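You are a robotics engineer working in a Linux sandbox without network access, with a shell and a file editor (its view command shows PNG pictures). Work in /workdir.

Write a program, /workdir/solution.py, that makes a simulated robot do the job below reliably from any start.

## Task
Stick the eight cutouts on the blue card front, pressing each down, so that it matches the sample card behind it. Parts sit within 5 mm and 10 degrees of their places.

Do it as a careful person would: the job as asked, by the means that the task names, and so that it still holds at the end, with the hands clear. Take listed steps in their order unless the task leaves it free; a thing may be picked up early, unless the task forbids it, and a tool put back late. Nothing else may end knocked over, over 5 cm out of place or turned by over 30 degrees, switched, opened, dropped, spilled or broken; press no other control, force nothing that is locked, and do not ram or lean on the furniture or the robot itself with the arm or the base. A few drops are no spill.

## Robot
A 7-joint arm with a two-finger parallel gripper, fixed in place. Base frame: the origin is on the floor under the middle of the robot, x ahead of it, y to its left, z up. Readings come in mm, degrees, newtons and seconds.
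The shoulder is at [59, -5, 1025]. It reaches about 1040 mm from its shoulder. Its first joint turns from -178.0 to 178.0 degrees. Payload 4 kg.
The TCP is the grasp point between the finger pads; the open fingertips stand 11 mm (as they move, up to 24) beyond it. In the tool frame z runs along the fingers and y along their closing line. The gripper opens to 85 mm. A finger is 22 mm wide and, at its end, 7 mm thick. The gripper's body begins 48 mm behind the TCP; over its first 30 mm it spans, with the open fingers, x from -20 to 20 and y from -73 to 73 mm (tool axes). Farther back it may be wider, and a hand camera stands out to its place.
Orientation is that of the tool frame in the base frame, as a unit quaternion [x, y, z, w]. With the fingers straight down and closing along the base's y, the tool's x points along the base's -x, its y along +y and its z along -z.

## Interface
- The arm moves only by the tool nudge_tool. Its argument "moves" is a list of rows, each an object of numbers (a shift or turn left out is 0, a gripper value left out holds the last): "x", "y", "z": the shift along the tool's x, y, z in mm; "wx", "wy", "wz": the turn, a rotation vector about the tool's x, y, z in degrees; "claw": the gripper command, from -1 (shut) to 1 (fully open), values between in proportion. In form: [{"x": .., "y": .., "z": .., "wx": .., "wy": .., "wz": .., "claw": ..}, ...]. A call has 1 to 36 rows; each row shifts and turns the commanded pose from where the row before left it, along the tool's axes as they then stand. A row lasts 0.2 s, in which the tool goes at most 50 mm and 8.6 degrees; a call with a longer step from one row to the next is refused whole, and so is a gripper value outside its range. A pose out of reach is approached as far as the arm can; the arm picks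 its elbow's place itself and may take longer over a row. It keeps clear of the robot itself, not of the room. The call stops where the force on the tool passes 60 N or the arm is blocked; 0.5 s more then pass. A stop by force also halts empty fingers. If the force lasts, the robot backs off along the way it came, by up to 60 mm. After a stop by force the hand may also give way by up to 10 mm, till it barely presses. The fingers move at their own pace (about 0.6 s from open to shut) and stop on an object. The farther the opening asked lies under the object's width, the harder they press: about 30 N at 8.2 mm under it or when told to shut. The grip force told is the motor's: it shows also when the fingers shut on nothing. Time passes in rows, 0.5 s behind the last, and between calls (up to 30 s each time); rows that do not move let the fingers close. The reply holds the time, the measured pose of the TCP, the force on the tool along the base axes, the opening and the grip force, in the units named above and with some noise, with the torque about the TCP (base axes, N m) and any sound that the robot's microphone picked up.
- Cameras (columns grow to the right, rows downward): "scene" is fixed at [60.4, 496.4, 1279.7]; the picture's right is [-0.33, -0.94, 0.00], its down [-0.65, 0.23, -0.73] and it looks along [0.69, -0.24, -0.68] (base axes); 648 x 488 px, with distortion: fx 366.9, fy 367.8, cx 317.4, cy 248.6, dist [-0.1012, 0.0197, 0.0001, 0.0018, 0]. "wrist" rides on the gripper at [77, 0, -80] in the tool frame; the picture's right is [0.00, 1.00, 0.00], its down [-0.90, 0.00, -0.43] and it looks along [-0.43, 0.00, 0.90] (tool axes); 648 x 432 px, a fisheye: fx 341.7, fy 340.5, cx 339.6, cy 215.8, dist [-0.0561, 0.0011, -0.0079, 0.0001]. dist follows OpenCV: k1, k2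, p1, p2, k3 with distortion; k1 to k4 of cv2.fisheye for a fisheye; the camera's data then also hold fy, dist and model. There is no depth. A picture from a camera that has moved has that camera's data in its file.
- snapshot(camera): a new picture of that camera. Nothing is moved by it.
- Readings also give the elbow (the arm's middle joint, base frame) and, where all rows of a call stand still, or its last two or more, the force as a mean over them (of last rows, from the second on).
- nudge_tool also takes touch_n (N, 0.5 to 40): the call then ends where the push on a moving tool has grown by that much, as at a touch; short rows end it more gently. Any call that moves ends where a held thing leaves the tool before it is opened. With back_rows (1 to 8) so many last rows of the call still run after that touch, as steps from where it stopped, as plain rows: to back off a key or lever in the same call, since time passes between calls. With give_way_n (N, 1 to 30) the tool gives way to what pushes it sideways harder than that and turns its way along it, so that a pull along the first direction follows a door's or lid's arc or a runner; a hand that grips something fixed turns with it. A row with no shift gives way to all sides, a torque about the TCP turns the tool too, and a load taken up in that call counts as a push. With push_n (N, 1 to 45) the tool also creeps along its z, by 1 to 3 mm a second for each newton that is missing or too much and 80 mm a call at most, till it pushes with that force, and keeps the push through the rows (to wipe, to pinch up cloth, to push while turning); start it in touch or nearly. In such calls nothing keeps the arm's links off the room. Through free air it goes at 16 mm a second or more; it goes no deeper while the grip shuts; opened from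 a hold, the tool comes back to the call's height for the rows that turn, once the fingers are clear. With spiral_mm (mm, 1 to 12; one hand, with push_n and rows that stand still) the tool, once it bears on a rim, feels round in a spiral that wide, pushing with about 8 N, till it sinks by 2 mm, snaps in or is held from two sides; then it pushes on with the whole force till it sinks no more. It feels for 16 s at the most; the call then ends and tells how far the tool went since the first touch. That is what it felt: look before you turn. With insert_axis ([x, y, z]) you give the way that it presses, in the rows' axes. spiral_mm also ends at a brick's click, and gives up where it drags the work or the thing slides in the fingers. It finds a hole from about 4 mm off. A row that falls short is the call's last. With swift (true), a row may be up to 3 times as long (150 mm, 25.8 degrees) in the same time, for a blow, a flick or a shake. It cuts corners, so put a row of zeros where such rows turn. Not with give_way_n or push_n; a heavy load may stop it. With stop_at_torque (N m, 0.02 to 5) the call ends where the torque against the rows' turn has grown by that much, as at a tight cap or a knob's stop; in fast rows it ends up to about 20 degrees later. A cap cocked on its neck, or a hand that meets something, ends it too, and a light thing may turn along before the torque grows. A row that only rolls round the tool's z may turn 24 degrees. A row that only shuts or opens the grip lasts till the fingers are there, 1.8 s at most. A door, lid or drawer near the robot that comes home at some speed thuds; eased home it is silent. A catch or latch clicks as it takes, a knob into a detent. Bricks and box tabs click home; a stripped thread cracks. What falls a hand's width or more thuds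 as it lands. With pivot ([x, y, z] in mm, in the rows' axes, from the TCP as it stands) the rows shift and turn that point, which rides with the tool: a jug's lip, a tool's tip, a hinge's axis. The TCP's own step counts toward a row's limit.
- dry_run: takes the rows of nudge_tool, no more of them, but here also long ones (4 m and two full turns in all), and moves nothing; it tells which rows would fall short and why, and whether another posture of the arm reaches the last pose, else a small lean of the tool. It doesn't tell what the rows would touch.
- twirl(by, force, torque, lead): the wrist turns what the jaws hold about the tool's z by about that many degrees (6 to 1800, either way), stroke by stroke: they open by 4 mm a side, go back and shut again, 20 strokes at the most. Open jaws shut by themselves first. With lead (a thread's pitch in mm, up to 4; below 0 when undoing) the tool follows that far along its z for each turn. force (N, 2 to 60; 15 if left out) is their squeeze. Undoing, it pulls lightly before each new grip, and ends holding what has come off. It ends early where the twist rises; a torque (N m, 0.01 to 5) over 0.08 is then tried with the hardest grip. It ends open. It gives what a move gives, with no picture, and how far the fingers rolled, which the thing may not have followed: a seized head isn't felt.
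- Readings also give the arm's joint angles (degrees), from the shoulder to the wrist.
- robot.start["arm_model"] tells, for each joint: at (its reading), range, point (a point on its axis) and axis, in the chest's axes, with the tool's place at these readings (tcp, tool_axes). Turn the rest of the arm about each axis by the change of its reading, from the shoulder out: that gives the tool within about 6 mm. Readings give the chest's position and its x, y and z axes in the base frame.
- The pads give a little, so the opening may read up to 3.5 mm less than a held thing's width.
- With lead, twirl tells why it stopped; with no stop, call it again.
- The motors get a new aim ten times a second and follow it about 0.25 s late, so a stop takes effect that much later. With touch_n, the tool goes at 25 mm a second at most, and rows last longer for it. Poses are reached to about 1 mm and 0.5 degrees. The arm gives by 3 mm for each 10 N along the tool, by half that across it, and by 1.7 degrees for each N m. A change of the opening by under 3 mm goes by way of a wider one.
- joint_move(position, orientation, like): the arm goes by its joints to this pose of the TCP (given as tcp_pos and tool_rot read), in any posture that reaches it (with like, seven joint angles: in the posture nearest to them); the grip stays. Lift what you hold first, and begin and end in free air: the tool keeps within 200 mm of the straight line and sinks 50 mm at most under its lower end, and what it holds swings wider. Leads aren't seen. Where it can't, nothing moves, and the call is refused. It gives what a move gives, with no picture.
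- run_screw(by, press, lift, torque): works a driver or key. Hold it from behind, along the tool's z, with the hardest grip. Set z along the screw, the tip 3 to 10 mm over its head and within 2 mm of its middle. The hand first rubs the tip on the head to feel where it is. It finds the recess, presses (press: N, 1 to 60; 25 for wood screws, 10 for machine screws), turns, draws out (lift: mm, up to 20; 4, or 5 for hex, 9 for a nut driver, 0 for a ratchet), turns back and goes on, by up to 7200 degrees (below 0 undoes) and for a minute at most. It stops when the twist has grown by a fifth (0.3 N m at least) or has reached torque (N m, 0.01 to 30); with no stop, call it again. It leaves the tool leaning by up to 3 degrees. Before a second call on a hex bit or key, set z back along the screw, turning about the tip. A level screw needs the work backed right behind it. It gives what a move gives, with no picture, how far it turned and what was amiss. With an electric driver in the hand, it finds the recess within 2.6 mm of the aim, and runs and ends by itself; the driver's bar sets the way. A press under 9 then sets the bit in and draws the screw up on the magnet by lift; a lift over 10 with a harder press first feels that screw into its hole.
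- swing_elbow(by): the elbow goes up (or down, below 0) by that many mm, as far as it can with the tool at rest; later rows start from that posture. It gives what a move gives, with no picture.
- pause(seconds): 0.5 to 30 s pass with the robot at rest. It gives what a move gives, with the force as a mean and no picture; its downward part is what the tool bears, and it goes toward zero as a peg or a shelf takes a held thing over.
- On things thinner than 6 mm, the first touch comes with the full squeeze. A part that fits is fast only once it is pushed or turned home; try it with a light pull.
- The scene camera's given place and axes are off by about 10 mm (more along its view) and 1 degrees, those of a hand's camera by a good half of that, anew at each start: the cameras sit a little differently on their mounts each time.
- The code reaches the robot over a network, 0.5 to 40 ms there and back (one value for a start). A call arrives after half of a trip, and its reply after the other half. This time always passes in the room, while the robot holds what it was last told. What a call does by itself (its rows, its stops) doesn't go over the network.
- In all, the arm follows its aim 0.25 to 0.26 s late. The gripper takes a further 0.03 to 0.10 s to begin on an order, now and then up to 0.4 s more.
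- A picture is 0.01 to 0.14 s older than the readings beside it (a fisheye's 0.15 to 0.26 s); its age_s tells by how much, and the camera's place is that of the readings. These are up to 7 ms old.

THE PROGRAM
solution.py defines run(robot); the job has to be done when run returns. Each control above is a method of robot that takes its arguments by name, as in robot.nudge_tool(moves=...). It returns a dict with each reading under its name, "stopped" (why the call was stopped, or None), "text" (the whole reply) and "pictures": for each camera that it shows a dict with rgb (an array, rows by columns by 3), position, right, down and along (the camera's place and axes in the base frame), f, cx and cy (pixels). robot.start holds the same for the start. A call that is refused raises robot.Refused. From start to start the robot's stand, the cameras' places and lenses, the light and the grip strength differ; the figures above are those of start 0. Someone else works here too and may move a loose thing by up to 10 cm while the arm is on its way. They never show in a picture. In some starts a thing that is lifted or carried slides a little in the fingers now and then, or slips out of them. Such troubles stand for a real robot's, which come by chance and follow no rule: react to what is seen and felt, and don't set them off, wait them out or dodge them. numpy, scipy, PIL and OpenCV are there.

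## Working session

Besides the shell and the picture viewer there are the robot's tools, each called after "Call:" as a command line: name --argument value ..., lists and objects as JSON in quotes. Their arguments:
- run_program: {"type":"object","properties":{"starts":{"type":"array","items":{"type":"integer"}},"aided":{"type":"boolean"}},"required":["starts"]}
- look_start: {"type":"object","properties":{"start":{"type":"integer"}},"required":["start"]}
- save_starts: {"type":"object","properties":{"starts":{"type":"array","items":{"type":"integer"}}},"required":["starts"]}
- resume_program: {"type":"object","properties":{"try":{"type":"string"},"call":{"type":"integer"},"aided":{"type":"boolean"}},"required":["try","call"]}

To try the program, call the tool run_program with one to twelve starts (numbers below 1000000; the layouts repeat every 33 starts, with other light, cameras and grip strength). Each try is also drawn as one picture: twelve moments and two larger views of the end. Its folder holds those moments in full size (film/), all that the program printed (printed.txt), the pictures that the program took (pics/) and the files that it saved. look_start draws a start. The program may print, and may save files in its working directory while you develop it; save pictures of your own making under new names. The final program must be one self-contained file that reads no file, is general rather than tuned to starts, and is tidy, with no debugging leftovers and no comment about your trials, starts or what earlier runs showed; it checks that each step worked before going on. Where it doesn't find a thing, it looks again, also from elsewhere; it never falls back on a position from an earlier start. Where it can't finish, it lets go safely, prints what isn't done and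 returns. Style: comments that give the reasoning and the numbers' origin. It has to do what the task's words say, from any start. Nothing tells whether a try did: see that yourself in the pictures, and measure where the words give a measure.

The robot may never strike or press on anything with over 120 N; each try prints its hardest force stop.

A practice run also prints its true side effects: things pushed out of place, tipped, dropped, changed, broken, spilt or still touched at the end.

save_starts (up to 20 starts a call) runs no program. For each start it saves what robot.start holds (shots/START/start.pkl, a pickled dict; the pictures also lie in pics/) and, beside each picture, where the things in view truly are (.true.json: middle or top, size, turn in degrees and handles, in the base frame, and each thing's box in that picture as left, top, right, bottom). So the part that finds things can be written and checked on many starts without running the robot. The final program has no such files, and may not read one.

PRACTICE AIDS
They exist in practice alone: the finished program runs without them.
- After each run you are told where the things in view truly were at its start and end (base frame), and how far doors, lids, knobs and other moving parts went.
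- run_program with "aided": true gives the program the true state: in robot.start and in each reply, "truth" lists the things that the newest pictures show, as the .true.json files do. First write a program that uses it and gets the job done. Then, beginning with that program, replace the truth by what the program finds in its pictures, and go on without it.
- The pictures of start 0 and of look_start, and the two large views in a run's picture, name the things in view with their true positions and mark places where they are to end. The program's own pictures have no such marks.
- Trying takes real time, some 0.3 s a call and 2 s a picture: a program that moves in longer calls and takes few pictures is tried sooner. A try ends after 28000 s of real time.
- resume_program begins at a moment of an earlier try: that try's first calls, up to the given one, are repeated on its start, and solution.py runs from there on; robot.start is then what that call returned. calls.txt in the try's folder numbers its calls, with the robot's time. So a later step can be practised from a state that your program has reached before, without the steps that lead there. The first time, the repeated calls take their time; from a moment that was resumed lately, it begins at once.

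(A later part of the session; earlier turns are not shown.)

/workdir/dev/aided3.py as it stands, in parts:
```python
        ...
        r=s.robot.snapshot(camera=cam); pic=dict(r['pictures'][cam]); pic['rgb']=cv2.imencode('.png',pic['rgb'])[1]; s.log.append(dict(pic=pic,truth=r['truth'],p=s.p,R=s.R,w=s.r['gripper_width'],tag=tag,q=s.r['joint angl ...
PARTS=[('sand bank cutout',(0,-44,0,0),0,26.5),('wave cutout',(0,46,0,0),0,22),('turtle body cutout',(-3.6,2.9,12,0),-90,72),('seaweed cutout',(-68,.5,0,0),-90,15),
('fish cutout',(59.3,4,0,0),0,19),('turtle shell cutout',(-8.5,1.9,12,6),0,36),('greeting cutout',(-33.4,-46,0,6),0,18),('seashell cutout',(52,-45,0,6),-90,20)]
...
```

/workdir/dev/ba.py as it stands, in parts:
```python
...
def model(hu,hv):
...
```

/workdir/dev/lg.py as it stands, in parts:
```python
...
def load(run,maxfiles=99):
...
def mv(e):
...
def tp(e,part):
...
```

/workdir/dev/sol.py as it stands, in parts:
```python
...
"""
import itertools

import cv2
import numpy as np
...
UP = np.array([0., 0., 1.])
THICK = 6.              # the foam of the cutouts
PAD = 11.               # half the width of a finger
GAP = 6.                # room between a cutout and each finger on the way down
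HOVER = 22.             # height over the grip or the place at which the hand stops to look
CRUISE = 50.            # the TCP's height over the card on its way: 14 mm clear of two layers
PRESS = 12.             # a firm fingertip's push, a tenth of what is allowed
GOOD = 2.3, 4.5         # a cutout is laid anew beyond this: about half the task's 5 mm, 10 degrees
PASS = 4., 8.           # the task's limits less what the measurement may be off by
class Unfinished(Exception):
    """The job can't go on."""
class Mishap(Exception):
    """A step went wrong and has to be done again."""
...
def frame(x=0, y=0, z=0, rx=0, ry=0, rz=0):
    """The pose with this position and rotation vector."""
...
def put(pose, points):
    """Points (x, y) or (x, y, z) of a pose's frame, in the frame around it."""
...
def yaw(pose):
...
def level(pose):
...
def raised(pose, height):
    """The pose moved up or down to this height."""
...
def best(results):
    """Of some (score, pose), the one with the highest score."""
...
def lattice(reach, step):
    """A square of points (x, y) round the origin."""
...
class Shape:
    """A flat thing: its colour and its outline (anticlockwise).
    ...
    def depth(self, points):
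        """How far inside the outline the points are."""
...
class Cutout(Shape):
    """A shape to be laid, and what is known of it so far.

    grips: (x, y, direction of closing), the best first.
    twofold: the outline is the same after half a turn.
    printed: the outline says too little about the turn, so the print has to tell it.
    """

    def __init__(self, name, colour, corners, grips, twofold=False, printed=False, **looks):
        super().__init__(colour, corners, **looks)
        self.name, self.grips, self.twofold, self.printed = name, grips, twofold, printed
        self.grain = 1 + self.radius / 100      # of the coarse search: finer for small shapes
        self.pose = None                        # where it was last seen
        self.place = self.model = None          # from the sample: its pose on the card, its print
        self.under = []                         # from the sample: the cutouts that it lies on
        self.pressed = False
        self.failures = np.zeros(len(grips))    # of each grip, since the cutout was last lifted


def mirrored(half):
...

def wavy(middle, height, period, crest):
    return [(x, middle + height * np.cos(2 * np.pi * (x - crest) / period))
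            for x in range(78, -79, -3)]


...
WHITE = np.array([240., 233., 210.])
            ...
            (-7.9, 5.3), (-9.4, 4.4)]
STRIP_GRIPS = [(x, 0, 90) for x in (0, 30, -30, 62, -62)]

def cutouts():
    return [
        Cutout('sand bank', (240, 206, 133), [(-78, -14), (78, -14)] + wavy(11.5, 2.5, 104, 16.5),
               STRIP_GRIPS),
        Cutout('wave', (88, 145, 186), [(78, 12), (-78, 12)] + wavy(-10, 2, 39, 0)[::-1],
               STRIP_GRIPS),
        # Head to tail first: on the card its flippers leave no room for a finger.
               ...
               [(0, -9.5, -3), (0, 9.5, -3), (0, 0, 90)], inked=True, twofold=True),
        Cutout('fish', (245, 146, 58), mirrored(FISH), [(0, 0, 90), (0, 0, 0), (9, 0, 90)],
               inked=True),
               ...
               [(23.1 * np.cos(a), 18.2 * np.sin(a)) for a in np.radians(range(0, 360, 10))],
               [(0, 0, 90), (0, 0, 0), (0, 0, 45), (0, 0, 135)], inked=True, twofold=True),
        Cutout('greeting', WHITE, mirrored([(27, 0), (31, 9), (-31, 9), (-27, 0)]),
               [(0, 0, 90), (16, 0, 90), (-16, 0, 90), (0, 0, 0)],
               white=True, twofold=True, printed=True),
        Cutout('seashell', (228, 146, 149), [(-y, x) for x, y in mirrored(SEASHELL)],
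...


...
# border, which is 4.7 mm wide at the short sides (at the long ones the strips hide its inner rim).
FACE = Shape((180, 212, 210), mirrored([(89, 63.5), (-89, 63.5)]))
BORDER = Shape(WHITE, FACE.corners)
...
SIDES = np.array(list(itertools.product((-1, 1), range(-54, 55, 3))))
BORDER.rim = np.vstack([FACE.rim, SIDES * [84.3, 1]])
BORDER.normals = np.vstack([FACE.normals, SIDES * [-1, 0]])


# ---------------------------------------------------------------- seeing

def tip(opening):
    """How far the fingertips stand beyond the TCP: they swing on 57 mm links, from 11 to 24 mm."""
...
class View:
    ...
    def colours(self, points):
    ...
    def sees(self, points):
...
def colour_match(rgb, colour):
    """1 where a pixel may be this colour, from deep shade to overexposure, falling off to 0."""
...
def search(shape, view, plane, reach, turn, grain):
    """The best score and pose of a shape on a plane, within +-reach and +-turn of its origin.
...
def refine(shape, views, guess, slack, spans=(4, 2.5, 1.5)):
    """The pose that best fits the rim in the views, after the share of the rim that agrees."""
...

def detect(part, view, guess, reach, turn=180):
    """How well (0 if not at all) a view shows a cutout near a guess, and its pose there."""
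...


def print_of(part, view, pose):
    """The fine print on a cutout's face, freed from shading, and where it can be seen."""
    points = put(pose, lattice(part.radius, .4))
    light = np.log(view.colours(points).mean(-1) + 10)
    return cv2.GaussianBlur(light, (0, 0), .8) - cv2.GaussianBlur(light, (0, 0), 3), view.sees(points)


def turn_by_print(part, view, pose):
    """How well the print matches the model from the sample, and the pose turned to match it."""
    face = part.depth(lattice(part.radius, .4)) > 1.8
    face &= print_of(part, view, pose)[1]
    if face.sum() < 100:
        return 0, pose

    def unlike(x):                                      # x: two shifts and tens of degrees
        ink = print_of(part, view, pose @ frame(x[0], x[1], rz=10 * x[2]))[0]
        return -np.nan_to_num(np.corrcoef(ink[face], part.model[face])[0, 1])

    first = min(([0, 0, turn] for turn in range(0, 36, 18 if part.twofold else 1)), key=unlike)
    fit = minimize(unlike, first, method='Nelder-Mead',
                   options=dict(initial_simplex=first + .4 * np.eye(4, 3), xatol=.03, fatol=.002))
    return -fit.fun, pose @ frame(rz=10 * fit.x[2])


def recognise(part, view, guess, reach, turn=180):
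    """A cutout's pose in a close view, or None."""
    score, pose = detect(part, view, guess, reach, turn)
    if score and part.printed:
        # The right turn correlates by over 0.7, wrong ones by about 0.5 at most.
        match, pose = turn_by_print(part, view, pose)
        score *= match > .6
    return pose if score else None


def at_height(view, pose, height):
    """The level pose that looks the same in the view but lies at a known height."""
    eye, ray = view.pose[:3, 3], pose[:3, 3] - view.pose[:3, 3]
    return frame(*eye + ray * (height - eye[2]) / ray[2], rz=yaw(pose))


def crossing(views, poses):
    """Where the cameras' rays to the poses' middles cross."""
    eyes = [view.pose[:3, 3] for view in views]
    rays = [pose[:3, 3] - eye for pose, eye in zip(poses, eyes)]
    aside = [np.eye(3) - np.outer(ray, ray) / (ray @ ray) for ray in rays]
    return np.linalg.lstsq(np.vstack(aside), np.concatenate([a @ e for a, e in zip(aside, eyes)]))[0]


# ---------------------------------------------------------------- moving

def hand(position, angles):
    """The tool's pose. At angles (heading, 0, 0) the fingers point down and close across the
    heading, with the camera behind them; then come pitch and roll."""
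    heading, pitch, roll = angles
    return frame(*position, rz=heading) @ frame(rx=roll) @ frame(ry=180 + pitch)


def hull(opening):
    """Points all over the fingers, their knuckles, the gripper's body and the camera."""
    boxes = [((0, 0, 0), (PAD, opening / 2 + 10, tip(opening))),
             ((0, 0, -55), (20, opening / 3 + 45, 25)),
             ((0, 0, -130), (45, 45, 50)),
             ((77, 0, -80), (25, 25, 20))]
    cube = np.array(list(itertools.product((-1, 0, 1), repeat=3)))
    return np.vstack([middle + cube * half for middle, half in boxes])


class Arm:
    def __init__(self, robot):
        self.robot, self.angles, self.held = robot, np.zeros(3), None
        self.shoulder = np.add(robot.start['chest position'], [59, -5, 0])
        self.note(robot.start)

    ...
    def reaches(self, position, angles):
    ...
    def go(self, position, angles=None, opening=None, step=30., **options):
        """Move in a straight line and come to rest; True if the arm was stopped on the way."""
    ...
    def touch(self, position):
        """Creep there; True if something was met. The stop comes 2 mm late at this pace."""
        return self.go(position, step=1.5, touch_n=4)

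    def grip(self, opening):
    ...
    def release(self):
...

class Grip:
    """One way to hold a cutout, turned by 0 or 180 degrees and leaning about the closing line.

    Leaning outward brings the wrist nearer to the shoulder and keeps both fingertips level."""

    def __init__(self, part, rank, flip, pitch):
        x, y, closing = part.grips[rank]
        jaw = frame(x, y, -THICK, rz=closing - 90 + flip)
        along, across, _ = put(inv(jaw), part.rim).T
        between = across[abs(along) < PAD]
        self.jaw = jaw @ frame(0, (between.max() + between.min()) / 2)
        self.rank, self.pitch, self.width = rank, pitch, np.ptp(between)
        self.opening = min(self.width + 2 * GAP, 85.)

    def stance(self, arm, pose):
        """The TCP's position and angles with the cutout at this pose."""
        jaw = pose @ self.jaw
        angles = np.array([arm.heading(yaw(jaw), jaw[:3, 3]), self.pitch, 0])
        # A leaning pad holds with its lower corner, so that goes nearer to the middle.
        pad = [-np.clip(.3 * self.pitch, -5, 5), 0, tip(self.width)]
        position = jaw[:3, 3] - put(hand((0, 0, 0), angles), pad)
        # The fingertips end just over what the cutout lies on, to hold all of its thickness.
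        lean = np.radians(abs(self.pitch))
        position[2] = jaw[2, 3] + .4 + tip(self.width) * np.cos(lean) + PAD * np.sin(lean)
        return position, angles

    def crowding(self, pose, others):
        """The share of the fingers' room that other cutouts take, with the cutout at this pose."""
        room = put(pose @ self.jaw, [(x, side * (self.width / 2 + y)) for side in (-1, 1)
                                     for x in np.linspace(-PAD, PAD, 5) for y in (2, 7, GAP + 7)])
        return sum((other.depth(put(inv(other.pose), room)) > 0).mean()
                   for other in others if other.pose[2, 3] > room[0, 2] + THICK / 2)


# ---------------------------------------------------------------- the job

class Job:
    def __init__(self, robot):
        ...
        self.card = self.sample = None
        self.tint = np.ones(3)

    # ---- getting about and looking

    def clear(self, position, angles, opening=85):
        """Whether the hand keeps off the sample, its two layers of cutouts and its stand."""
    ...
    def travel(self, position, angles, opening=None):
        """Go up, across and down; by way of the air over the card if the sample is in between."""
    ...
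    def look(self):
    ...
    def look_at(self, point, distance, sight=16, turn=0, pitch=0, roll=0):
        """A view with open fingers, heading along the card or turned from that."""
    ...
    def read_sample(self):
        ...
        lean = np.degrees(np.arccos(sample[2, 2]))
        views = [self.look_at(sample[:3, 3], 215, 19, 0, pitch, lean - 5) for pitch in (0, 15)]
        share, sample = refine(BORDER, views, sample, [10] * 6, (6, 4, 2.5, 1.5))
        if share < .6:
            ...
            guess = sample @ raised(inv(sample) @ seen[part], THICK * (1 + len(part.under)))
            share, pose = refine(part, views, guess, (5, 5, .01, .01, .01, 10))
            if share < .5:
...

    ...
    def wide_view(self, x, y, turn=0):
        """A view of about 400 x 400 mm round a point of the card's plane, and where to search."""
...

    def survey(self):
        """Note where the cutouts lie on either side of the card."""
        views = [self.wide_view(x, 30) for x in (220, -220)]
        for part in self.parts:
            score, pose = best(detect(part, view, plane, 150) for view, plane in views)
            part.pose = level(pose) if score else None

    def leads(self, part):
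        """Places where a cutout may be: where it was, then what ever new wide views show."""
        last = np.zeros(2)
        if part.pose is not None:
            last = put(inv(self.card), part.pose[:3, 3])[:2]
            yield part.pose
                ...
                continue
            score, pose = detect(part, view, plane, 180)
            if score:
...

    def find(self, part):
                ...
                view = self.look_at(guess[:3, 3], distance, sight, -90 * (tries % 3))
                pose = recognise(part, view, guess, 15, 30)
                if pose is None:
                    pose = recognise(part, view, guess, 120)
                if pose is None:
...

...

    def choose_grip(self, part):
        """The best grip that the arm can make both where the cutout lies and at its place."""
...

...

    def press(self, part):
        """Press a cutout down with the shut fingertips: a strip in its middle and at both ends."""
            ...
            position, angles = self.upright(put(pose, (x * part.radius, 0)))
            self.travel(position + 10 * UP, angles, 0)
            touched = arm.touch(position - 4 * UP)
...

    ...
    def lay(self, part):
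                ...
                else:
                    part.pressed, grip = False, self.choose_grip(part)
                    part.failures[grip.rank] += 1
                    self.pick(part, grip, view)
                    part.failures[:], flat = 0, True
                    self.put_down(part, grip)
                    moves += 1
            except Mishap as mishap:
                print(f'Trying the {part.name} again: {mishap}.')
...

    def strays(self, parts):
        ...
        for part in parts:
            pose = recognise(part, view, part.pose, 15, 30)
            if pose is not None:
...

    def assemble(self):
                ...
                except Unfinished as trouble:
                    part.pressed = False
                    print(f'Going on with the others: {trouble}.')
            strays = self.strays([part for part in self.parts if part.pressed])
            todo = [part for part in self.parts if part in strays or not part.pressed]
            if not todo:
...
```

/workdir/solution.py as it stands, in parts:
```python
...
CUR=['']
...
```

View /workdir/dev/v.png

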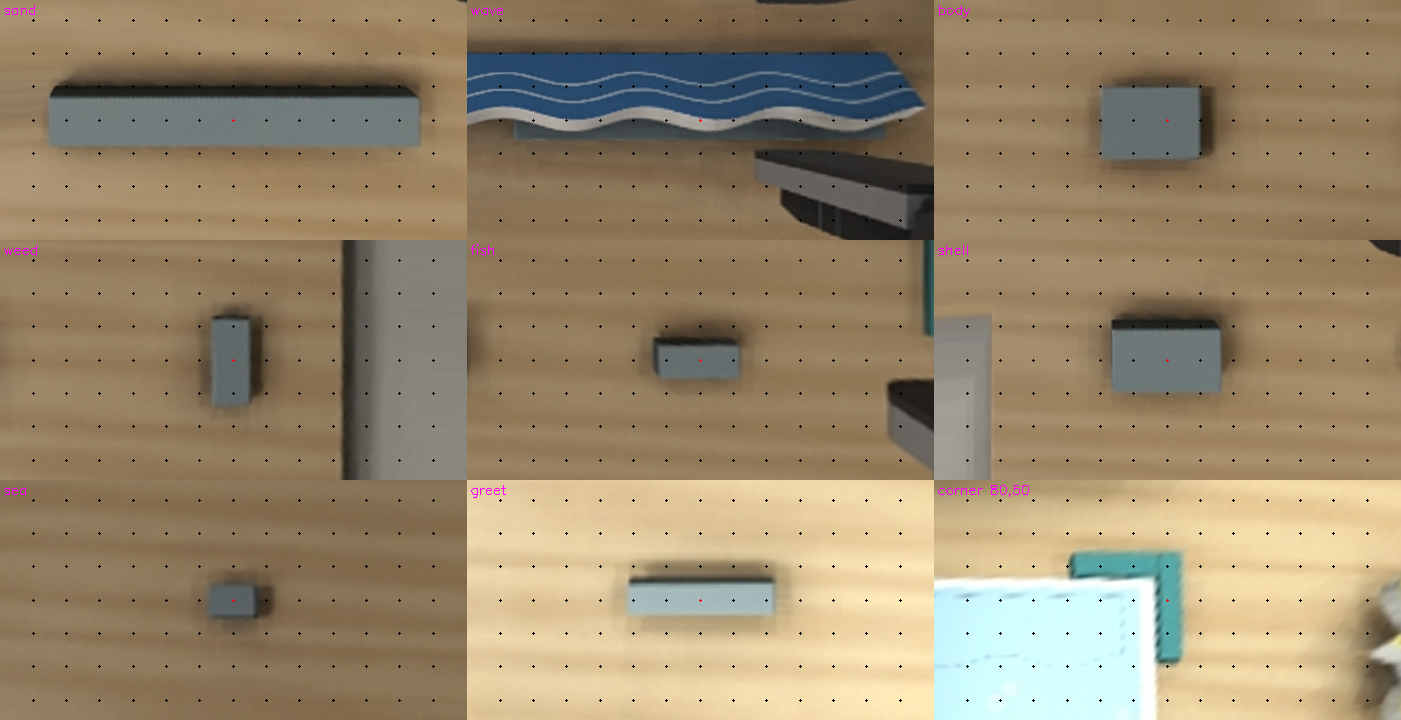

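```bash
cd /workdir/dev; cp sol.py sol_v1.py; cat > ed.py <<'EOF'
import re
class Ed:
    def __init__(s,f='/workdir/dev/sol.py'): s.f=f; s.t=open(f).read()
    def rep(s,a,b):
        assert s.t.count(a)==1,(s.t.count(a),a); s.t=s.t.replace(a,b)
    def block(s,a,b,new):
        assert s.t.count(a)==1,(s.t.count(a),a); i=s.t.index(a); j=s.t.index(b,i+1); s.t=s.t[:i]+new+s.t[j:]
    def save(s): open(s.f,'w').write(s.t)
EOF
python - <<'EOF'
from ed import *
e=Ed()
e.rep("import itertools\n","import itertools\nfrom collections import Counter\n")
e.rep("GAP = 6.                # room between a cutout and each finger on the way down\n","")
e.rep("GOOD = 2.3, 4.5         # a cutout is laid anew beyond this: about half the task's 5 mm, 10 degrees","GOOD = 2.2, 4.          # a cutout is laid anew beyond this: under half the task's 5 mm, 10 degrees")
e.rep("    twofold: the outline is the same after half a turn.","    twofold: it looks the same after half a turn.")
e.rep("        self.failures = np.zeros(len(grips))    # of each grip, since the cutout was last lifted\n","        self.failures = Counter()               # of each grip, since the cutout was last lifted\n")
e.rep("def wavy(","""def box(length, width):
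    return mirrored([(length / 2, width / 2), (-length / 2, width / 2)])


def wavy(""")
e.rep("mirrored([(89, 63.5), (-89, 63.5)])","box(178, 127)")
e.rep("(0, 30, -30, 62, -62)","(0, 25, -25, 50, -50, 67, -67)")
e.rep("(0, 0, 135)], inked=True, twofold=True),","(0, 0, 135)],\n               inked=True, twofold=True, printed=True),")
e.rep("(0, 0, 0)],\n               white=True, twofold=True, printed=True),","(0, 0, 0)], white=True, printed=True),")
e.rep("[(0, 0, 90), (0, 0, 0), (9, 0, 90)]","[(0, 0, 90), (0, 0, 0), (-14, 0, 90)]")
e.rep("""BORDER.normals = np.vstack([FACE.normals, SIDES * [-1, 0]])
""","""BORDER.normals = np.vstack([FACE.normals, SIDES * [-1, 0]])
# Two bars hold each corner of the card; their tops are 5 mm above it.
HOLDERS = [(Shape(WHITE, box(*size)), frame(u * x, v * y, 5)) for u in (-1, 1) for v in (-1, 1)
           for size, x, y in (((33, 8), 81.5, 68.5), ((8, 33), 94, 56))]
""")
e.block("def detect(","def print_of(",'''def crossing(views, poses):
    """Where the cameras' rays to the poses' middles cross."""
    eyes = [view.pose[:3, 3] for view in views]
    rays = [pose[:3, 3] - eye for pose, eye in zip(poses, eyes)]
    aside = [np.eye(3) - np.outer(ray, ray) / (ray @ ray) for ray in rays]
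    return np.linalg.solve(sum(aside), sum(a @ eye for a, eye in zip(aside, eyes)))


def detect(part, views, guess, reach, turn=180):
    """How well (0 if not at all) one or two views show a cutout near a guess, and its pose."""
    def fit(plane, reach, turn, tilt):
        poses = [search(part, view, plane, reach, turn, part.grain)[1] for view in views]
        if len(views) > 1:
            poses[0][:3, 3] = crossing(views, poses)
        return refine(part, views, poses[0], (5, 5, 1, tilt, tilt, 15))

    # A twofold cutout keeps the nearer of its two turns, so it is never turned round for nothing.
    share, pose = fit(guess, reach, min(turn, 90) if part.twofold else turn, 2)
    if share < .85:
        # After a fall it may lean on something. More freedom always fits a little better.
        leans = [frame(rx=a) for a in (-50, -25, 25, 50)] + [frame(ry=a) for a in (-25, 25)]
        leaning = best(fit(level(pose) @ lean, 12, 15, 10) for lean in leans)
        share, pose = best([(share, pose), (leaning[0] - .1, leaning[1])])
    inner = put(pose, part.inner)
    inner = inner[views[0].sees(inner)]
    if share < .6 or len(inner) < 10:
        return 0, pose
    colour = np.median(colour_match(views[0].colours(inner), part.colour * views[0].tint))
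    return (share + colour if colour > .35 else 0), pose


''')
e.block("def print_of(","# ---------------------------------------------------------------- moving",'''def print_of(part, view, pose):
    """The fine print on a cutout's face, freed from shading, and where it can be seen."""
    points = put(pose, lattice(part.radius, .4))
    light = np.log(view.colours(points).mean(-1) + 10)
    ink = cv2.GaussianBlur(light, (0, 0), .8) - cv2.GaussianBlur(light, (0, 0), 3)
    return ink, view.sees(points)


def turn_by_print(part, view, pose):
    """How well the print matches the model from the sample, and the pose turned to match it."""
    face = part.depth(lattice(part.radius, .4)) > 1.8

    def unlike(x, slide=0):                             # x: two shifts and tens of degrees
        ink, seen = print_of(part, view, pose @ frame(x[0], x[1], rz=10 * x[2]))
        if (face & seen).sum() < 100:
            return 0
        return -np.corrcoef(np.roll(ink, slide, (0, 1))[face & seen], part.model[face & seen])[0, 1]

    turns = (-1, 0, 1) if part.twofold else range(-18, 18)
    first = min(((x, y, turn) for turn in turns for x, y in lattice(1, 1).reshape(-1, 2)), key=unlike)
    fit = minimize(unlike, first, method='Nelder-Mead',
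                   options=dict(initial_simplex=first + .4 * np.eye(4, 3), xatol=.03, fatol=.002))
    return -fit.fun, pose @ frame(rz=10 * fit.x[2])


def recognise(part, views, guess, reach, turn=180):
    """A cutout's pose in close views, or None."""
    score, pose = detect(part, views, guess, reach, turn)
    if score and part.printed:
        # The right turn correlates by over 0.7, wrong ones by about 0.5 at most.
        match, pose = turn_by_print(part, views[0], pose)
        score *= match > .6
    return pose if score else None


def at_height(view, pose, height):
    """The level pose that looks the same in the view but lies at a known height."""
    eye, ray = view.pose[:3, 3], pose[:3, 3] - view.pose[:3, 3]
    return frame(*eye + ray * (height - eye[2]) / ray[2], rz=yaw(pose))


''')
e.block("    def unlike(x, slide=0)","    turns = (",'''    def unlike(x):                                      # x: two shifts and tens of degrees
        ink, seen = print_of(part, view, pose @ frame(x[0], x[1], rz=10 * x[2]))
        seen &= face
        return -np.corrcoef(ink[seen], part.model[seen])[0, 1] if seen.sum() > 100 else 0

''')
e.rep('''        """Creep there; True if something was met. The stop comes 2 mm late at this pace."""''','''        """Creep there, so that a stop's delay builds up little force; True if something was met."""''')
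e.block("class Grip:","# ---------------------------------------------------------------- the job",'''class Grip:
    """Where the hand stands to hold a cutout that lies at a pose.

    way: the pads' middle (x, y) on the cutout and the hand's heading on it.
    pitch: the lean about the closing line. Leaning outward brings the wrist nearer to the
    shoulder and keeps both fingertips at one height.
    """

    def __init__(self, arm, part, pose, way, pitch):
        self.way, self.pitch = way, pitch
        jaw = level(pose @ frame(*way[:2], rz=way[2]))
        rims = np.vstack([put(inv(jaw) @ pose @ frame(z=z), part.rim) for z in (0, -THICK)])
        _, across, height = rims[abs(rims[:, 0]) < PAD].T
        self.width = np.ptp(across)
        # The fingertips end just over what the cutout lies on, to hold all of its thickness.
        self.jaw = jaw @ frame(0, across.min() + self.width / 2, height.min() + .6)
        self.angles = np.array([arm.heading(yaw(jaw), jaw[:3, 3]), pitch, 0])
        self.short = abs((yaw(jaw) - self.angles[0] + 180) % 360 - 180)
        # A leaning pad holds with its lower corner, so that goes nearer to the middle.
        pad = [-np.clip(.3 * pitch, -5, 5), 0, tip(self.width)]
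        self.position = self.jaw[:3, 3] - put(hand((0, 0, 0), self.angles), pad)
        self.position[2] += (PAD - abs(pad[0])) * np.sin(np.radians(abs(pitch)))

    def crowding(self, obstacles, gap):
        """The share of the room that obstacles take from fingers that stand off by gap."""
        # A fingertip is 7 mm thick; 1 mm is added all round for what the measurement is off by.
        room = put(self.jaw, [(x, side * (self.width / 2 + y)) for side in (-1, 1)
                              for x in np.linspace(-PAD - 1, PAD + 1, 7)
                              for y in np.linspace(1, gap + 8, 4)])
        return sum((shape.depth(put(inv(pose), room)) > 0).mean() for shape, pose in obstacles
                   if pose[2, 3] > self.jaw[2, 3] + 1.5
                   and norm((pose - self.jaw)[:2, 3]) < shape.radius + self.width / 2 + 25)


''')
e.rep("        self.tint = np.ones(3)\n\n    # ---- getting","        self.tint, self.posts = np.ones(3), []\n\n    # ---- getting")
e.rep('''        views = [self.look_at(sample[:3, 3], 215, 19, 0, pitch, lean - 5) for pitch in (0, 15)]
''','''        # The first view sees over the stand's lip. The second is square on to the lower half,
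        # where the white greeting must show against the sand and not against white cut sides.
        views = [self.look_at(sample[:3, 3], 215, 19, 0, 0, lean - 5),
                 self.look_at(put(sample, (0, -30)), 200, 17, 0, 15, lean)]
''')
e.rep("share, pose = refine(part, views, guess, (5, 5, .01, .01, .01, 10))","share, pose = refine(part, views[1:], guess, (5, 5, .01, .01, .01, 10))")
e.block("    def survey(self):","    def leads(",'''    def survey(self):
        """Note where the cutouts lie on either side of the card."""
        views = [self.wide_view(x, 30) for x in (220, -220)]
        for part in self.parts:
            score, pose = best(detect(part, [view], plane, 150) for view, plane in views)
            if score:
                # Each waits on a post of about 0.7 x 0.55 its size, as high as the card's holders.
                part.pose = raised(level(pose), self.card[2, 3] + 5 + THICK)
                post = Shape(WHITE, box(*np.ptp(part.corners, axis=0) * [.7, .55]))
                self.posts.append((post, part.pose @ frame(z=-THICK)))

''')
e.rep("detect(part, view, plane, 180)","detect(part, [view], plane, 180)")
e.rep("recognise(part, view, guess, 15, 30)","recognise(part, [view], guess, 15, 30)")
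e.rep("recognise(part, view, guess, 120)","recognise(part, [view], guess, 120)")
e.rep("recognise(part, view, part.pose, 15, 30)","recognise(part, [view], part.pose, 15, 30)")
e.block("    def choose_grip(","    def press(",'''    def measure(self, part, above):
        """Get a cutout's height and tilt from a second view, 70 mm beside the one from above."""
        self.travel(self.arm.position - 70 * self.card[:3, 1], self.arm.angles)
        pose = recognise(part, [above, self.look()], part.pose, 20, 15)
        # It can't be lower than on the table, or much higher than on a cutout on a post.
        if pose is None or not -10 < pose[2, 3] - self.card[2, 3] < 25:
            raise Mishap('two views of it disagree')
        part.pose = pose

    def choose_grip(self, part):
        """The best grip for a cutout: where it lies, at its place, and the gap to approach with."""
        arm, ends, options = self.arm, (part.pose, self.card @ part.place), []
        obstacles = self.posts + [(shape, self.card @ pose) for shape, pose in HOLDERS] + [
            (other, other.pose) for other in self.parts
            if other is not part and other.pose is not None]
        for (rank, (x, y, closing)), shift, flip in itertools.product(
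                enumerate(part.grips), (0, -8, 8), (-90, 90)):
            # Shifted along the pads, a grip holds the same points but may miss an obstacle.
            way = (*put(frame(x, y, rz=closing), (0, shift))[:2], closing + flip)
            for pitch in sorted(range(-30, 31, 3), key=abs):
                grips = [Grip(arm, part, pose, way, pitch) for pose in ends]
                if all(arm.reaches(grip.position + 40 * UP, grip.angles)
                       and self.clear(grip.position, grip.angles, grip.width + 12) for grip in grips):
                    break
            else:
                continue
            if grips[0].short > 1:
                continue
            # One rank down is worth 10 degrees of lean; a finger on an obstacle outweighs all
            # ranks. What the last joint can't turn at the place is left to a second grip.
            cost = (rank + abs(shift) / 3 + abs(pitch) / 10 + grips[1].short + (flip > 0) / 100
                    + 6 * part.failures[way[:2], closing] + 50 * grips[1].crowding(obstacles, 4))
            options += [(-cost - extra - 200 * grips[0].crowding(obstacles, gap), (*grips, gap))
                        for gap, extra in ((6, 0), (2.5, 1))]
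        if not options:
            raise Unfinished(f'the {part.name} is out of reach')
        return best(options)[1]

    def pick(self, part, grip, gap):
        """Grip a cutout and lift it off."""
        arm, opening = self.arm, min(grip.width + 2 * gap, 85)
        self.travel(grip.position + HOVER * UP, grip.angles, opening)
        if arm.touch(grip.position):
            # The fingers get longer as they close, so they need that much room under them.
            room = .5 + tip(grip.width) - tip(opening)
            if arm.position[2] + room > grip.position[2] + 3:
                raise Mishap('a finger met something beside it')
            arm.go(arm.position + room * UP)
        # 9 mm under the width is the full squeeze; should it slip, the fingers show it.
        arm.grip(grip.width - 9)
        if abs(arm.opening - grip.width) > 4:
            arm.grip(opening)
            raise Mishap('the fingers did not close on it')
        arm.held = arm.opening
        hold = inv(arm.tool) @ part.pose
        if arm.go(arm.position + 10 * UP, step=3, touch_n=20):
            raise Mishap('what the fingers hold does not come up')
        return hold

    def put_down(self, part, grip, hold):
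        """Carry the held cutout to its place and let it go there."""
        arm, goal = self.arm, self.card @ part.place
        try:
            self.travel(grip.position + HOVER * UP, grip.angles)
            # Closing may have turned it and it may have slid since, so measure it in the hand.
            view, expected = self.look(), arm.tool @ hold
            seen = recognise(part, [view], expected, 20, 25)
            seen = at_height(view, expected if seen is None else seen, expected[2, 3])
            hold = inv(arm.tool) @ seen
            heading = arm.heading(arm.angles[0] + yaw(goal) - yaw(seen), arm.position)
            position = goal[:3, 3] - put(frame(rz=heading - arm.angles[0]),
                                         seen[:3, 3] - arm.position)
            arm.go(np.r_[position[:2], arm.position[2]], [heading, grip.pitch, 0])
            if not arm.touch(position - 5 * UP):
                raise Mishap('it did not touch the card')
            arm.release()
        finally:
            part.pose = raised(level(arm.tool @ hold), goal[2, 3])

    def move(self, part, above):
        """Bring a cutout, just seen in the view from above, to its place."""
        self.measure(part, above)
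        here, there, gap = self.choose_grip(part)
        part.failures[here.way[:2], here.way[2] % 180] += 1
        hold = self.pick(part, here, gap)
        part.failures.clear()
        self.put_down(part, there, hold)

''')
e.rep("6 * part.failures[way[:2], closing]","6 * part.failures[way[:2], way[2] % 180]")
e.rep("self.travel(position + 10 * UP, angles, 0)","self.travel(position + HOVER * UP, angles, 0)")
e.rep('''                    part.pressed, grip = False, self.choose_grip(part)
                    part.failures[grip.rank] += 1
                    self.pick(part, grip, view)
                    part.failures[:], flat = 0, True
                    self.put_down(part, grip)
                    moves += 1
''','''                    part.pressed = False
                    self.move(part, view)
                    flat, moves = True, moves + 1
''')
e.save()
EOF
cat > shim.py <<'EOF'


# ================================================================ DEV SHIM
import pickle, time, traceback, builtins, zlib
DROP=@DROP@
np.set_printoptions(precision=1, suppress=True, linewidth=200)
LOG=[]; TRUTH={}; LINES=[]; CUR=['']; NOTE=[]
def dev(*a): LINES.append(' '.join(map(str,a)))
def print(*a): dev(*a); NOTE.append(' '.join(map(str,a)))
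class Spy:
    def __init__(s,robot):
        s.r=robot; s.start=robot.start; s.Refused=robot.Refused; s.t=0; s.drop=False; s.dropped=set(); s.n=0; s.fmax=0
        s.rng=np.random.default_rng(zlib.crc32(robot.start['pictures']['wrist']['rgb'].tobytes()))
    def __getattr__(s,n):
        f=getattr(s.r,n)
        def g(**k):
            fake=False; s.n+=1
            if s.drop and n=='nudge_tool' and 'touch_n' not in k and sum(np.hypot(m.get('x',0),m.get('y',0)) for m in k['moves'])>60:
                rows=k['moves']; s.drop=False; fake=True
                i=int(s.rng.integers(0,2)) if s.rng.random()<.6 else int(s.rng.integers(0,len(rows)-2))
                rows[i]['claw']=min(1,(s.last_w+14)/42.5-1); k['moves']=rows[:i+5]
                if i==0:
                    c=s.rng.uniform(.1,1)
                    for q in 'xy': rows[0][q]*=c; rows[1][q]*=c
            r=f(**k); s.last=r; s.last_w=r.get('gripper_width',getattr(s,'last_w',0))
            if fake: r=dict(r,stopped='(test) the held thing left the tool')
            if 'time' in r: s.t=r['time']
            if 'ft_force' in r: s.fmax=max(s.fmax,norm(r['ft_force']))
            if 'out of reach' in r['text']: print('   SHORT',r['text'][:200])
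            if r['stopped'] and ('touch_n' not in k or k['touch_n']>10) and not fake: print('   STOP',s.n,r['stopped'][:70])
            if n=='snapshot':
                s.truth=r.get('truth') or []; TRUTH.update({t['name']:t for t in s.truth})
            return r
        return g
def tpose(part):
    t=TRUTH.get(part.name+' cutout')
    return None if t is None else frame(*(np.array(t['centre'])+[0,0,3]),rz=t['yaw'])
def ttilt(part): return TRUTH.get(part.name+' cutout',{}).get('tilt')
def dif(a,b):
    if a is None or b is None: return None
    d=inv(a)@b; return np.r_[d[:3,3],yaw(d)]
def wrap(cls,name,after):
    f=getattr(cls,name)
    def g(self,*a,**k):
        r=f(self,*a,**k); after(self,r,*a,**k); return r
    setattr(cls,name,g)
def _look(j,v):
    pic=dict(v.lens); pic['rgb']=cv2.imencode('.png',pic['rgb'])[1]
    tag='/'.join(f.name for f in traceback.extract_stack() if f.name not in('g','_look','look_at','run','_run','<module>','<listcomp>','lay'))[-40:]
    LOG.append(dict(pic=pic,truth=j.robot.truth,p=v.tool[:3,3],R=v.tool[:3,:3],w=v.opening,tag=tag+' '+CUR[0],mount=j.mount,tint=j.tint,sample=j.sample,card=j.card,call=j.robot.n))
wrap(Job,'look',_look)
wrap(Job,'find_card',lambda j,r:dev('card',j.card[:3,3],yaw(j.card)))
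wrap(Job,'feel_card',lambda j,r:dev('felt',j.card[:3,3]))
wrap(Job,'calibrate',lambda j,r:dev('cal',j.card[:3,3],round(yaw(j.card),2),'mount',j.mount[:3,3],'tint',j.tint*100))
wrap(Job,'read_sample',lambda j,r:dev('sample',(inv(j.card)@j.sample)[:3,3],' '.join(p.name[-5:]+str(dif(np.eye(4),p.place)) for p in j.parts)))
wrap(Job,'survey',lambda j,r:dev('survey',' '.join(p.name[-5:]+str(dif(tpose(p),p.pose)) for p in j.parts)))
def _fits(j,r,p,v,lim):
    if FACE.depth(put(inv(j.card),p.pose[:3,3]))<0: return
    g=j.card@p.place; dev('  fits',p.name,r,'seen',dif(g,at_height(v,p.pose,g[2,3])),'true',dif(g,tpose(p)),'card',j.card[:2,3],round(yaw(j.card),1))
wrap(Job,'fits',_fits)
wrap(Job,'measure',lambda j,r,p,v:dev(f'{j.robot.t:.0f}s call {j.robot.n} log {len(LOG)-1} measure',p.name,'err',dif(tpose(p),p.pose),'tilt %.0f true'%np.degrees(np.arccos(min(1,p.pose[2,2]))),ttilt(p),'at',dif(j.card,p.pose)))
wrap(Job,'choose_grip',lambda j,r,p:dev('  grip',np.array(r[0].way),r[0].angles,'gap',r[2],'width %.1f'%r[0].width))
def _pick(j,r,p,g,gap):
    dev('  held %.1f'%j.arm.opening)
    if DROP and p.name not in j.robot.dropped: j.robot.dropped.add(p.name); j.robot.drop=True
wrap(Job,'pick',_pick)
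wrap(Arm,'push',lambda a,r,f:dev('  push',r,a.robot.last['ft_force'],a.position[2]))
_lay=Job.lay
def lay(j,p): CUR[0]=p.name; return _lay(j,p)
Job.lay=lay
_rec=recognise
def recognise(part,views,guess,reach,turn=180):
    r=_rec(part,views,guess,reach,turn)
    if r is None: dev('  not recognised',part.name,reach,'log',len(LOG)-1,'guess off',dif(tpose(part),guess),'tilt',ttilt(part))
    elif reach==20 and turn==25: dev('  hand: seen',dif(guess,at_height(views[0],r,guess[2,3])),'true',dif(guess,tpose(part)),ttilt(part))
    return r
_run=run
def run(robot):
    spy=Spy(robot); t0=time.process_time()
    try: _run(spy)
    finally:
        builtins.print('; '.join(f'{k} x{n}' if n>1 else k for k,n in Counter(NOTE).items() if not(DROP and 'slipped' in k))[-700:])
        builtins.print('cpu',round(time.process_time()-t0),'pictures',len(LOG),'fmax',round(spy.fmax))
        open('dev.txt','w').write('\n'.join(LINES)+'\n')
        for i in range(0,min(len(LOG),240),30): pickle.dump(LOG[i:i+30],open(f'log{i//30}.pkl','wb'))
EOF
cat > build.sh <<'EOF'
#!/bin/bash
cd /workdir/dev; (cat sol.py; sed "s/@DROP@/${1:-0}/" shim.py) > ../solution.py; python -m py_compile ../solution.py
EOF
chmod +x build.sh; ./build.sh 1
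python - <<'EOF'
from lg import *
import time
P={p.name:p for p in cutouts()}; g=P['wave']
L=load('017_start7',2)
for i in list(range(17,42)):
    e=L[i]; t=tp(e,g); t0=time.time()
    s,p=detect(g,[mv(e)],t@frame(2,2,-2),20,30)
    print(i,e['tag'][-16:],round(s,2),dif(t,p),e['T']['wave cutout']['tilt'],round(time.time()-t0,2))
for a,b in ((20,21),(26,27),(28,29),(40,41)):
    e=L[a]; t=tp(e,g); s,p=detect(g,[mv(e),mv(L[b])],t@frame(2,2,-2),20,15); print(a,b,round(s,2),dif(t,p),e['T']['wave cutout']['tilt'])
EOF
```

```text
17 ay/lay/find wave 1.92 [-0.3  -0.12 -0.99 -0.06  0.52] 0 0.19
18 ay/lay/pick wave 1.94 [-0.2   0.43 -0.6  -0.15  0.26] 0 0.18
19 ay/lay/find wave 1.84 [ 0.75  1.19 -0.95  0.21 24.86] 23 1.2
20 ay/lay/find wave 1.83 [ 0.19  1.41 -2.23  0.22 22.62] 23 1.25
21 ay/lay/pick wave 1.86 [ 0.7   1.45 -1.75  0.16 22.24] 23 1.26
22 ay/lay/find wave 1.83 [-0.22  2.5  -1.31 -0.06 35.54] 35 1.23
23 s/wide_view wave 1.84 [-0.23  2.29 -0.71 -0.06 36.05] 35 1.25
24 s/wide_view wave 1.84 [-0.54  2.36 -0.95 -0.07 35.85] 35 1.23
25 s/wide_view wave 1.86 [ 0.21  2.37 -0.81  0.08 34.76] 35 1.22
26 ay/lay/find wave 1.86 [ 0.22  1.29 -1.63 -0.13  0.12] 35 0.19
27 ay/lay/pick wave 1.86 [ 1.04  2.66 -3.03 -0.14 33.74] 35 1.22
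28 ay/lay/find wave 1.84 [-0.04  2.55 -1.2  -0.01 35.34] 35 1.24
29 ay/lay/pick wave 1.87 [ 1.03  2.74 -1.51 -0.16 34.28] 35 1.08
30 ay/lay/find wave 1.84 [ 0.14  2.38 -0.71  0.   35.74] 35 0.76
31 s/wide_view wave 1.84 [-0.24  2.42 -1.49 -0.09 35.2 ] 35 0.88
32 s/wide_view wave 1.84 [-0.37  2.34 -0.97 -0.05 36.  ] 35 0.74
33 s/wide_view wave 1.86 [-0.44  2.63 -0.74  0.1  34.38] 35 0.91
34 ay/lay/find wave 1.85 [ 0.02  1.3  -1.64 -0.01  0.09] 35 0.12
35 ay/lay/pick wave 1.86 [ 0.96  2.93 -3.29 -0.18 33.4 ] 35 0.81
36 ay/lay/find wave 1.83 [ 0.12  1.33 -2.23 -0.32 21.43] 22 1.24
37 s/wide_view wave 1.82 [-0.34  1.2  -2.35 -0.15 22.02] 22 1.19
38 s/wide_view wave 1.83 [-0.58  0.87 -2.54 -0.19 21.88] 22 1.22
39 s/wide_view wave 1.84 [ 0.05  1.14 -0.49 -0.37 29.2 ] 22 1.17
40 ay/lay/find wave 1.81 [ 0.28  0.86 -0.47 -0.24  3.87] 22 0.19
41 ay/lay/pick wave 1.88 [ 1.25  1.42 -1.59 -0.35 21.51] 22 1.2
20 21 1.83 [ 0.37  1.42 -0.5   0.23 23.49] 23
26 27 1.83 [-0.03  2.47  0.34 -0.11 35.72] 35
28 29 1.84 [-0.11  2.58  0.64  0.01 35.72] 35
40 41 1.83 [ 0.07  1.27  0.27 -0.27 22.34] 22
```

Call:
run_program --starts '[18,7,15,22]' --aided true

```text
start 18: the program ran to its end; ended at 814 s after 408 calls; force stops 0; side effects: none; picture: runs/018_start18/film.png
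truly, at the start (base frame, mm): sand bank cutout middle [325.0, 445.0, 759.0], turned -45.0 degrees; wave cutout middle [629.0, 141.0, 759.0], turned -45.0 degrees; turtle body cutout middle [668.0, 216.0, 759.0], turned -45.0 degrees; seaweed cutout middle [731.0, 152.0, 759.0], turned -45.0 degrees; fish cutout middle [410.0, 467.0, 759.0], turned -45.0 degrees; turtle shell cutout middle [346.0, 530.0, 759.0], turned -45.0 degrees; greeting cutout middle [428.0, 548.0, 759.0], turned -45.0 degrees; seashell cutout middle [739.0, 251.0, 759.0], turned -45.0 degrees; blue card front middle [509.0, 325.0, 750.0], turned -45.0 degrees; card project board middle [544.0, 361.0, 748.0], turned -45.0 degrees; sample card middle [618.0, 434.0, 807.0], turned -45.0 degrees
truly, at the end (base frame, mm): sand bank cutout middle [480.0, 294.0, 754.0], turned -45.0 degrees; wave cutout middle [543.0, 359.0, 754.0], turned -45.0 degrees; turtle body cutout middle [508.0, 330.0, 754.0], turned -33.0 degrees; seaweed cutout middle [460.0, 375.0, 754.0], turned -46.0 degrees; fish cutout middle [554.0, 287.0, 754.0], turned -45.0 degrees; turtle shell cutout middle [506.0, 333.0, 760.0], turned -32.0 degrees; greeting cutout middle [454.0, 316.0, 760.0], turned -45.0 degrees; seashell cutout middle [515.0, 256.0, 760.0], turned -45.0 degrees; blue card front middle [510.0, 326.0, 750.0], turned -45.0 degrees; card project board middle [545.0, 361.0, 748.0], turned -45.0 degrees; sample card middle [619.0, 435.0, 807.0], turned -45.0 degrees
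Trying the fish again: two views of it disagree.; Trying the turtle shell again: two views of it disagree.; Trying the greeting again: two views of it disagree.; Trying the seashell again: two views of it disagree.; All eight cutouts are pressed down in their places.
cpu 152 pictures 97 fmax 14

start 7: the program ran to its end; ended at 1477 s after 664 calls; force stops 0; side effects: none; picture: runs/018_start7/film.png
truly, at the start (base frame, mm): sand bank cutout middle [361.0, 410.0, 759.0], turned -45.0 degrees; wave cutout middle [665.0, 106.0, 759.0], turned -45.0 degrees; turtle body cutout middle [703.0, 181.0, 759.0], turned -45.0 degrees; seaweed cutout middle [767.0, 116.0, 759.0], turned -45.0 degrees; fish cutout middle [445.0, 432.0, 759.0], turned -45.0 degrees; turtle shell cutout middle [382.0, 495.0, 759.0], turned -45.0 degrees; greeting cutout middle [463.0, 513.0, 759.0], turned -45.0 degrees; seashell cutout middle [774.0, 215.0, 759.0], turned -45.0 degrees; blue card front middle [544.0, 290.0, 750.0], turned -45.0 degrees; card project board middle [580.0, 325.0, 748.0], turned -45.0 degrees
truly, at the end (base frame, mm): sand bank cutout middle [509.0, 255.0, 754.0], turned -46.0 degrees; wave cutout middle [647.0, 101.0, 761.0], turned -49.0 degrees; turtle body cutout middle [542.0, 294.0, 754.0], turned -33.0 degrees; seaweed cutout middle [494.0, 338.0, 754.0], turned -46.0 degrees; fish cutout middle [477.0, 410.0, 752.0], turned -45.0 degrees; turtle shell cutout middle [540.0, 296.0, 760.0], turned -33.0 degrees; greeting cutout middle [485.0, 281.0, 760.0], turned -45.0 degrees; seashell cutout middle [548.0, 220.0, 760.0], turned -45.0 degrees; blue card front middle [543.0, 289.0, 750.0], turned -45.0 degrees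; card project board middle [578.0, 324.0, 748.0], turned -45.0 degrees; sample card middle [652.0, 398.0, 807.0], turned -45.0 degrees
   STOP 54 stopped in row 10: the held thing left the tool; the commanded pose is; Trying the wave again: the fingers did not close on it.; Going on with the others: the wave was not found. x3; Going on with the others: the fish was not found. x3; Trying the turtle shell again: a finger met something beside it.; Trying the greeting again: two views of it disagree.; Stopped: not in place: sand bank, wave, fish. Not done: wave, fish.
cpu 354 pictures 230 fmax 14

start 15: the program ran to its end; ended at 892 s after 465 calls; force stops 0; side effects: none; picture: runs/018_start15/film.png
truly, at the start (base frame, mm): sand bank cutout middle [396.0, 375.0, 759.0], turned -45.0 degrees; wave cutout middle [700.0, 71.0, 759.0], turned -45.0 degrees; turtle body cutout middle [739.0, 145.0, 759.0], turned -45.0 degrees; seaweed cutout middle [802.0, 81.0, 759.0], turned -45.0 degrees; fish cutout middle [480.0, 396.0, 759.0], turned -45.0 degrees; turtle shell cutout middle [417.0, 460.0, 759.0], turned -45.0 degrees; greeting cutout middle [499.0, 477.0, 759.0], turned -45.0 degrees; seashell cutout middle [809.0, 180.0, 759.0], turned -45.0 degrees
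truly, at the end (base frame, mm): sand bank cutout middle [550.0, 224.0, 754.0], turned -45.0 degrees; wave cutout middle [613.0, 287.0, 754.0], turned -44.0 degrees; turtle body cutout middle [580.0, 260.0, 754.0], turned -32.0 degrees; seaweed cutout middle [532.0, 303.0, 754.0], turned -45.0 degrees; fish cutout middle [625.0, 216.0, 754.0], turned -44.0 degrees; turtle shell cutout middle [576.0, 263.0, 760.0], turned -32.0 degrees; greeting cutout middle [524.0, 247.0, 760.0], turned -44.0 degrees; seashell cutout middle [585.0, 186.0, 760.0], turned -45.0 degrees; blue card front middle [581.0, 255.0, 750.0], turned -45.0 degrees; card project board middle [616.0, 290.0, 748.0], turned -45.0 degrees; sample card middle [689.0, 364.0, 807.0], turned -45.0 degrees
Trying the fish again: two views of it disagree.; Trying the turtle shell again: a finger met something beside it.; Trying the greeting again: two views of it disagree.; All eight cutouts are pressed down in their places.
cpu 160 pictures 103 fmax 14

start 22: the program ran to its end; ended at 838 s after 425 calls; force stops 0; side effects: none; picture: runs/018_start22/film.png
truly, at the start (base frame, mm): sand bank cutout middle [396.0, 445.0, 759.0], turned -45.0 degrees; wave cutout middle [700.0, 141.0, 759.0], turned -45.0 degrees; turtle body cutout middle [739.0, 216.0, 759.0], turned -45.0 degrees; seaweed cutout middle [802.0, 152.0, 759.0], turned -45.0 degrees; fish cutout middle [480.0, 467.0, 759.0], turned -45.0 degrees; turtle shell cutout middle [417.0, 530.0, 759.0], turned -45.0 degrees; greeting cutout middle [499.0, 548.0, 759.0], turned -45.0 degrees; seashell cutout middle [809.0, 251.0, 759.0], turned -45.0 degrees
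truly, at the end (base frame, mm): sand bank cutout middle [551.0, 294.0, 754.0], turned -45.0 degrees; wave cutout middle [614.0, 358.0, 754.0], turned -45.0 degrees; turtle body cutout middle [581.0, 329.0, 754.0], turned -33.0 degrees; seaweed cutout middle [535.0, 375.0, 754.0], turned -46.0 degrees; fish cutout middle [627.0, 284.0, 754.0], turned -45.0 degrees; turtle shell cutout middle [575.0, 332.0, 760.0], turned -32.0 degrees; greeting cutout middle [524.0, 315.0, 760.0], turned -45.0 degrees; seashell cutout middle [587.0, 258.0, 760.0], turned -45.0 degrees; blue card front middle [581.0, 326.0, 750.0], turned -45.0 degrees; card project board middle [616.0, 361.0, 748.0], turned -45.0 degrees; sample card middle [689.0, 435.0, 807.0], turned -45.0 degrees
Trying the seaweed again: it did not touch the card.; Trying the fish again: two views of it disagree.; Trying the fish again: the fingers did not close on it.; Trying the turtle shell again: two views of it disagree.; Trying the greeting again: two views of it disagree.; All eight cutouts are pressed down in their places.
cpu 143 pictures 99 fmax 14
```

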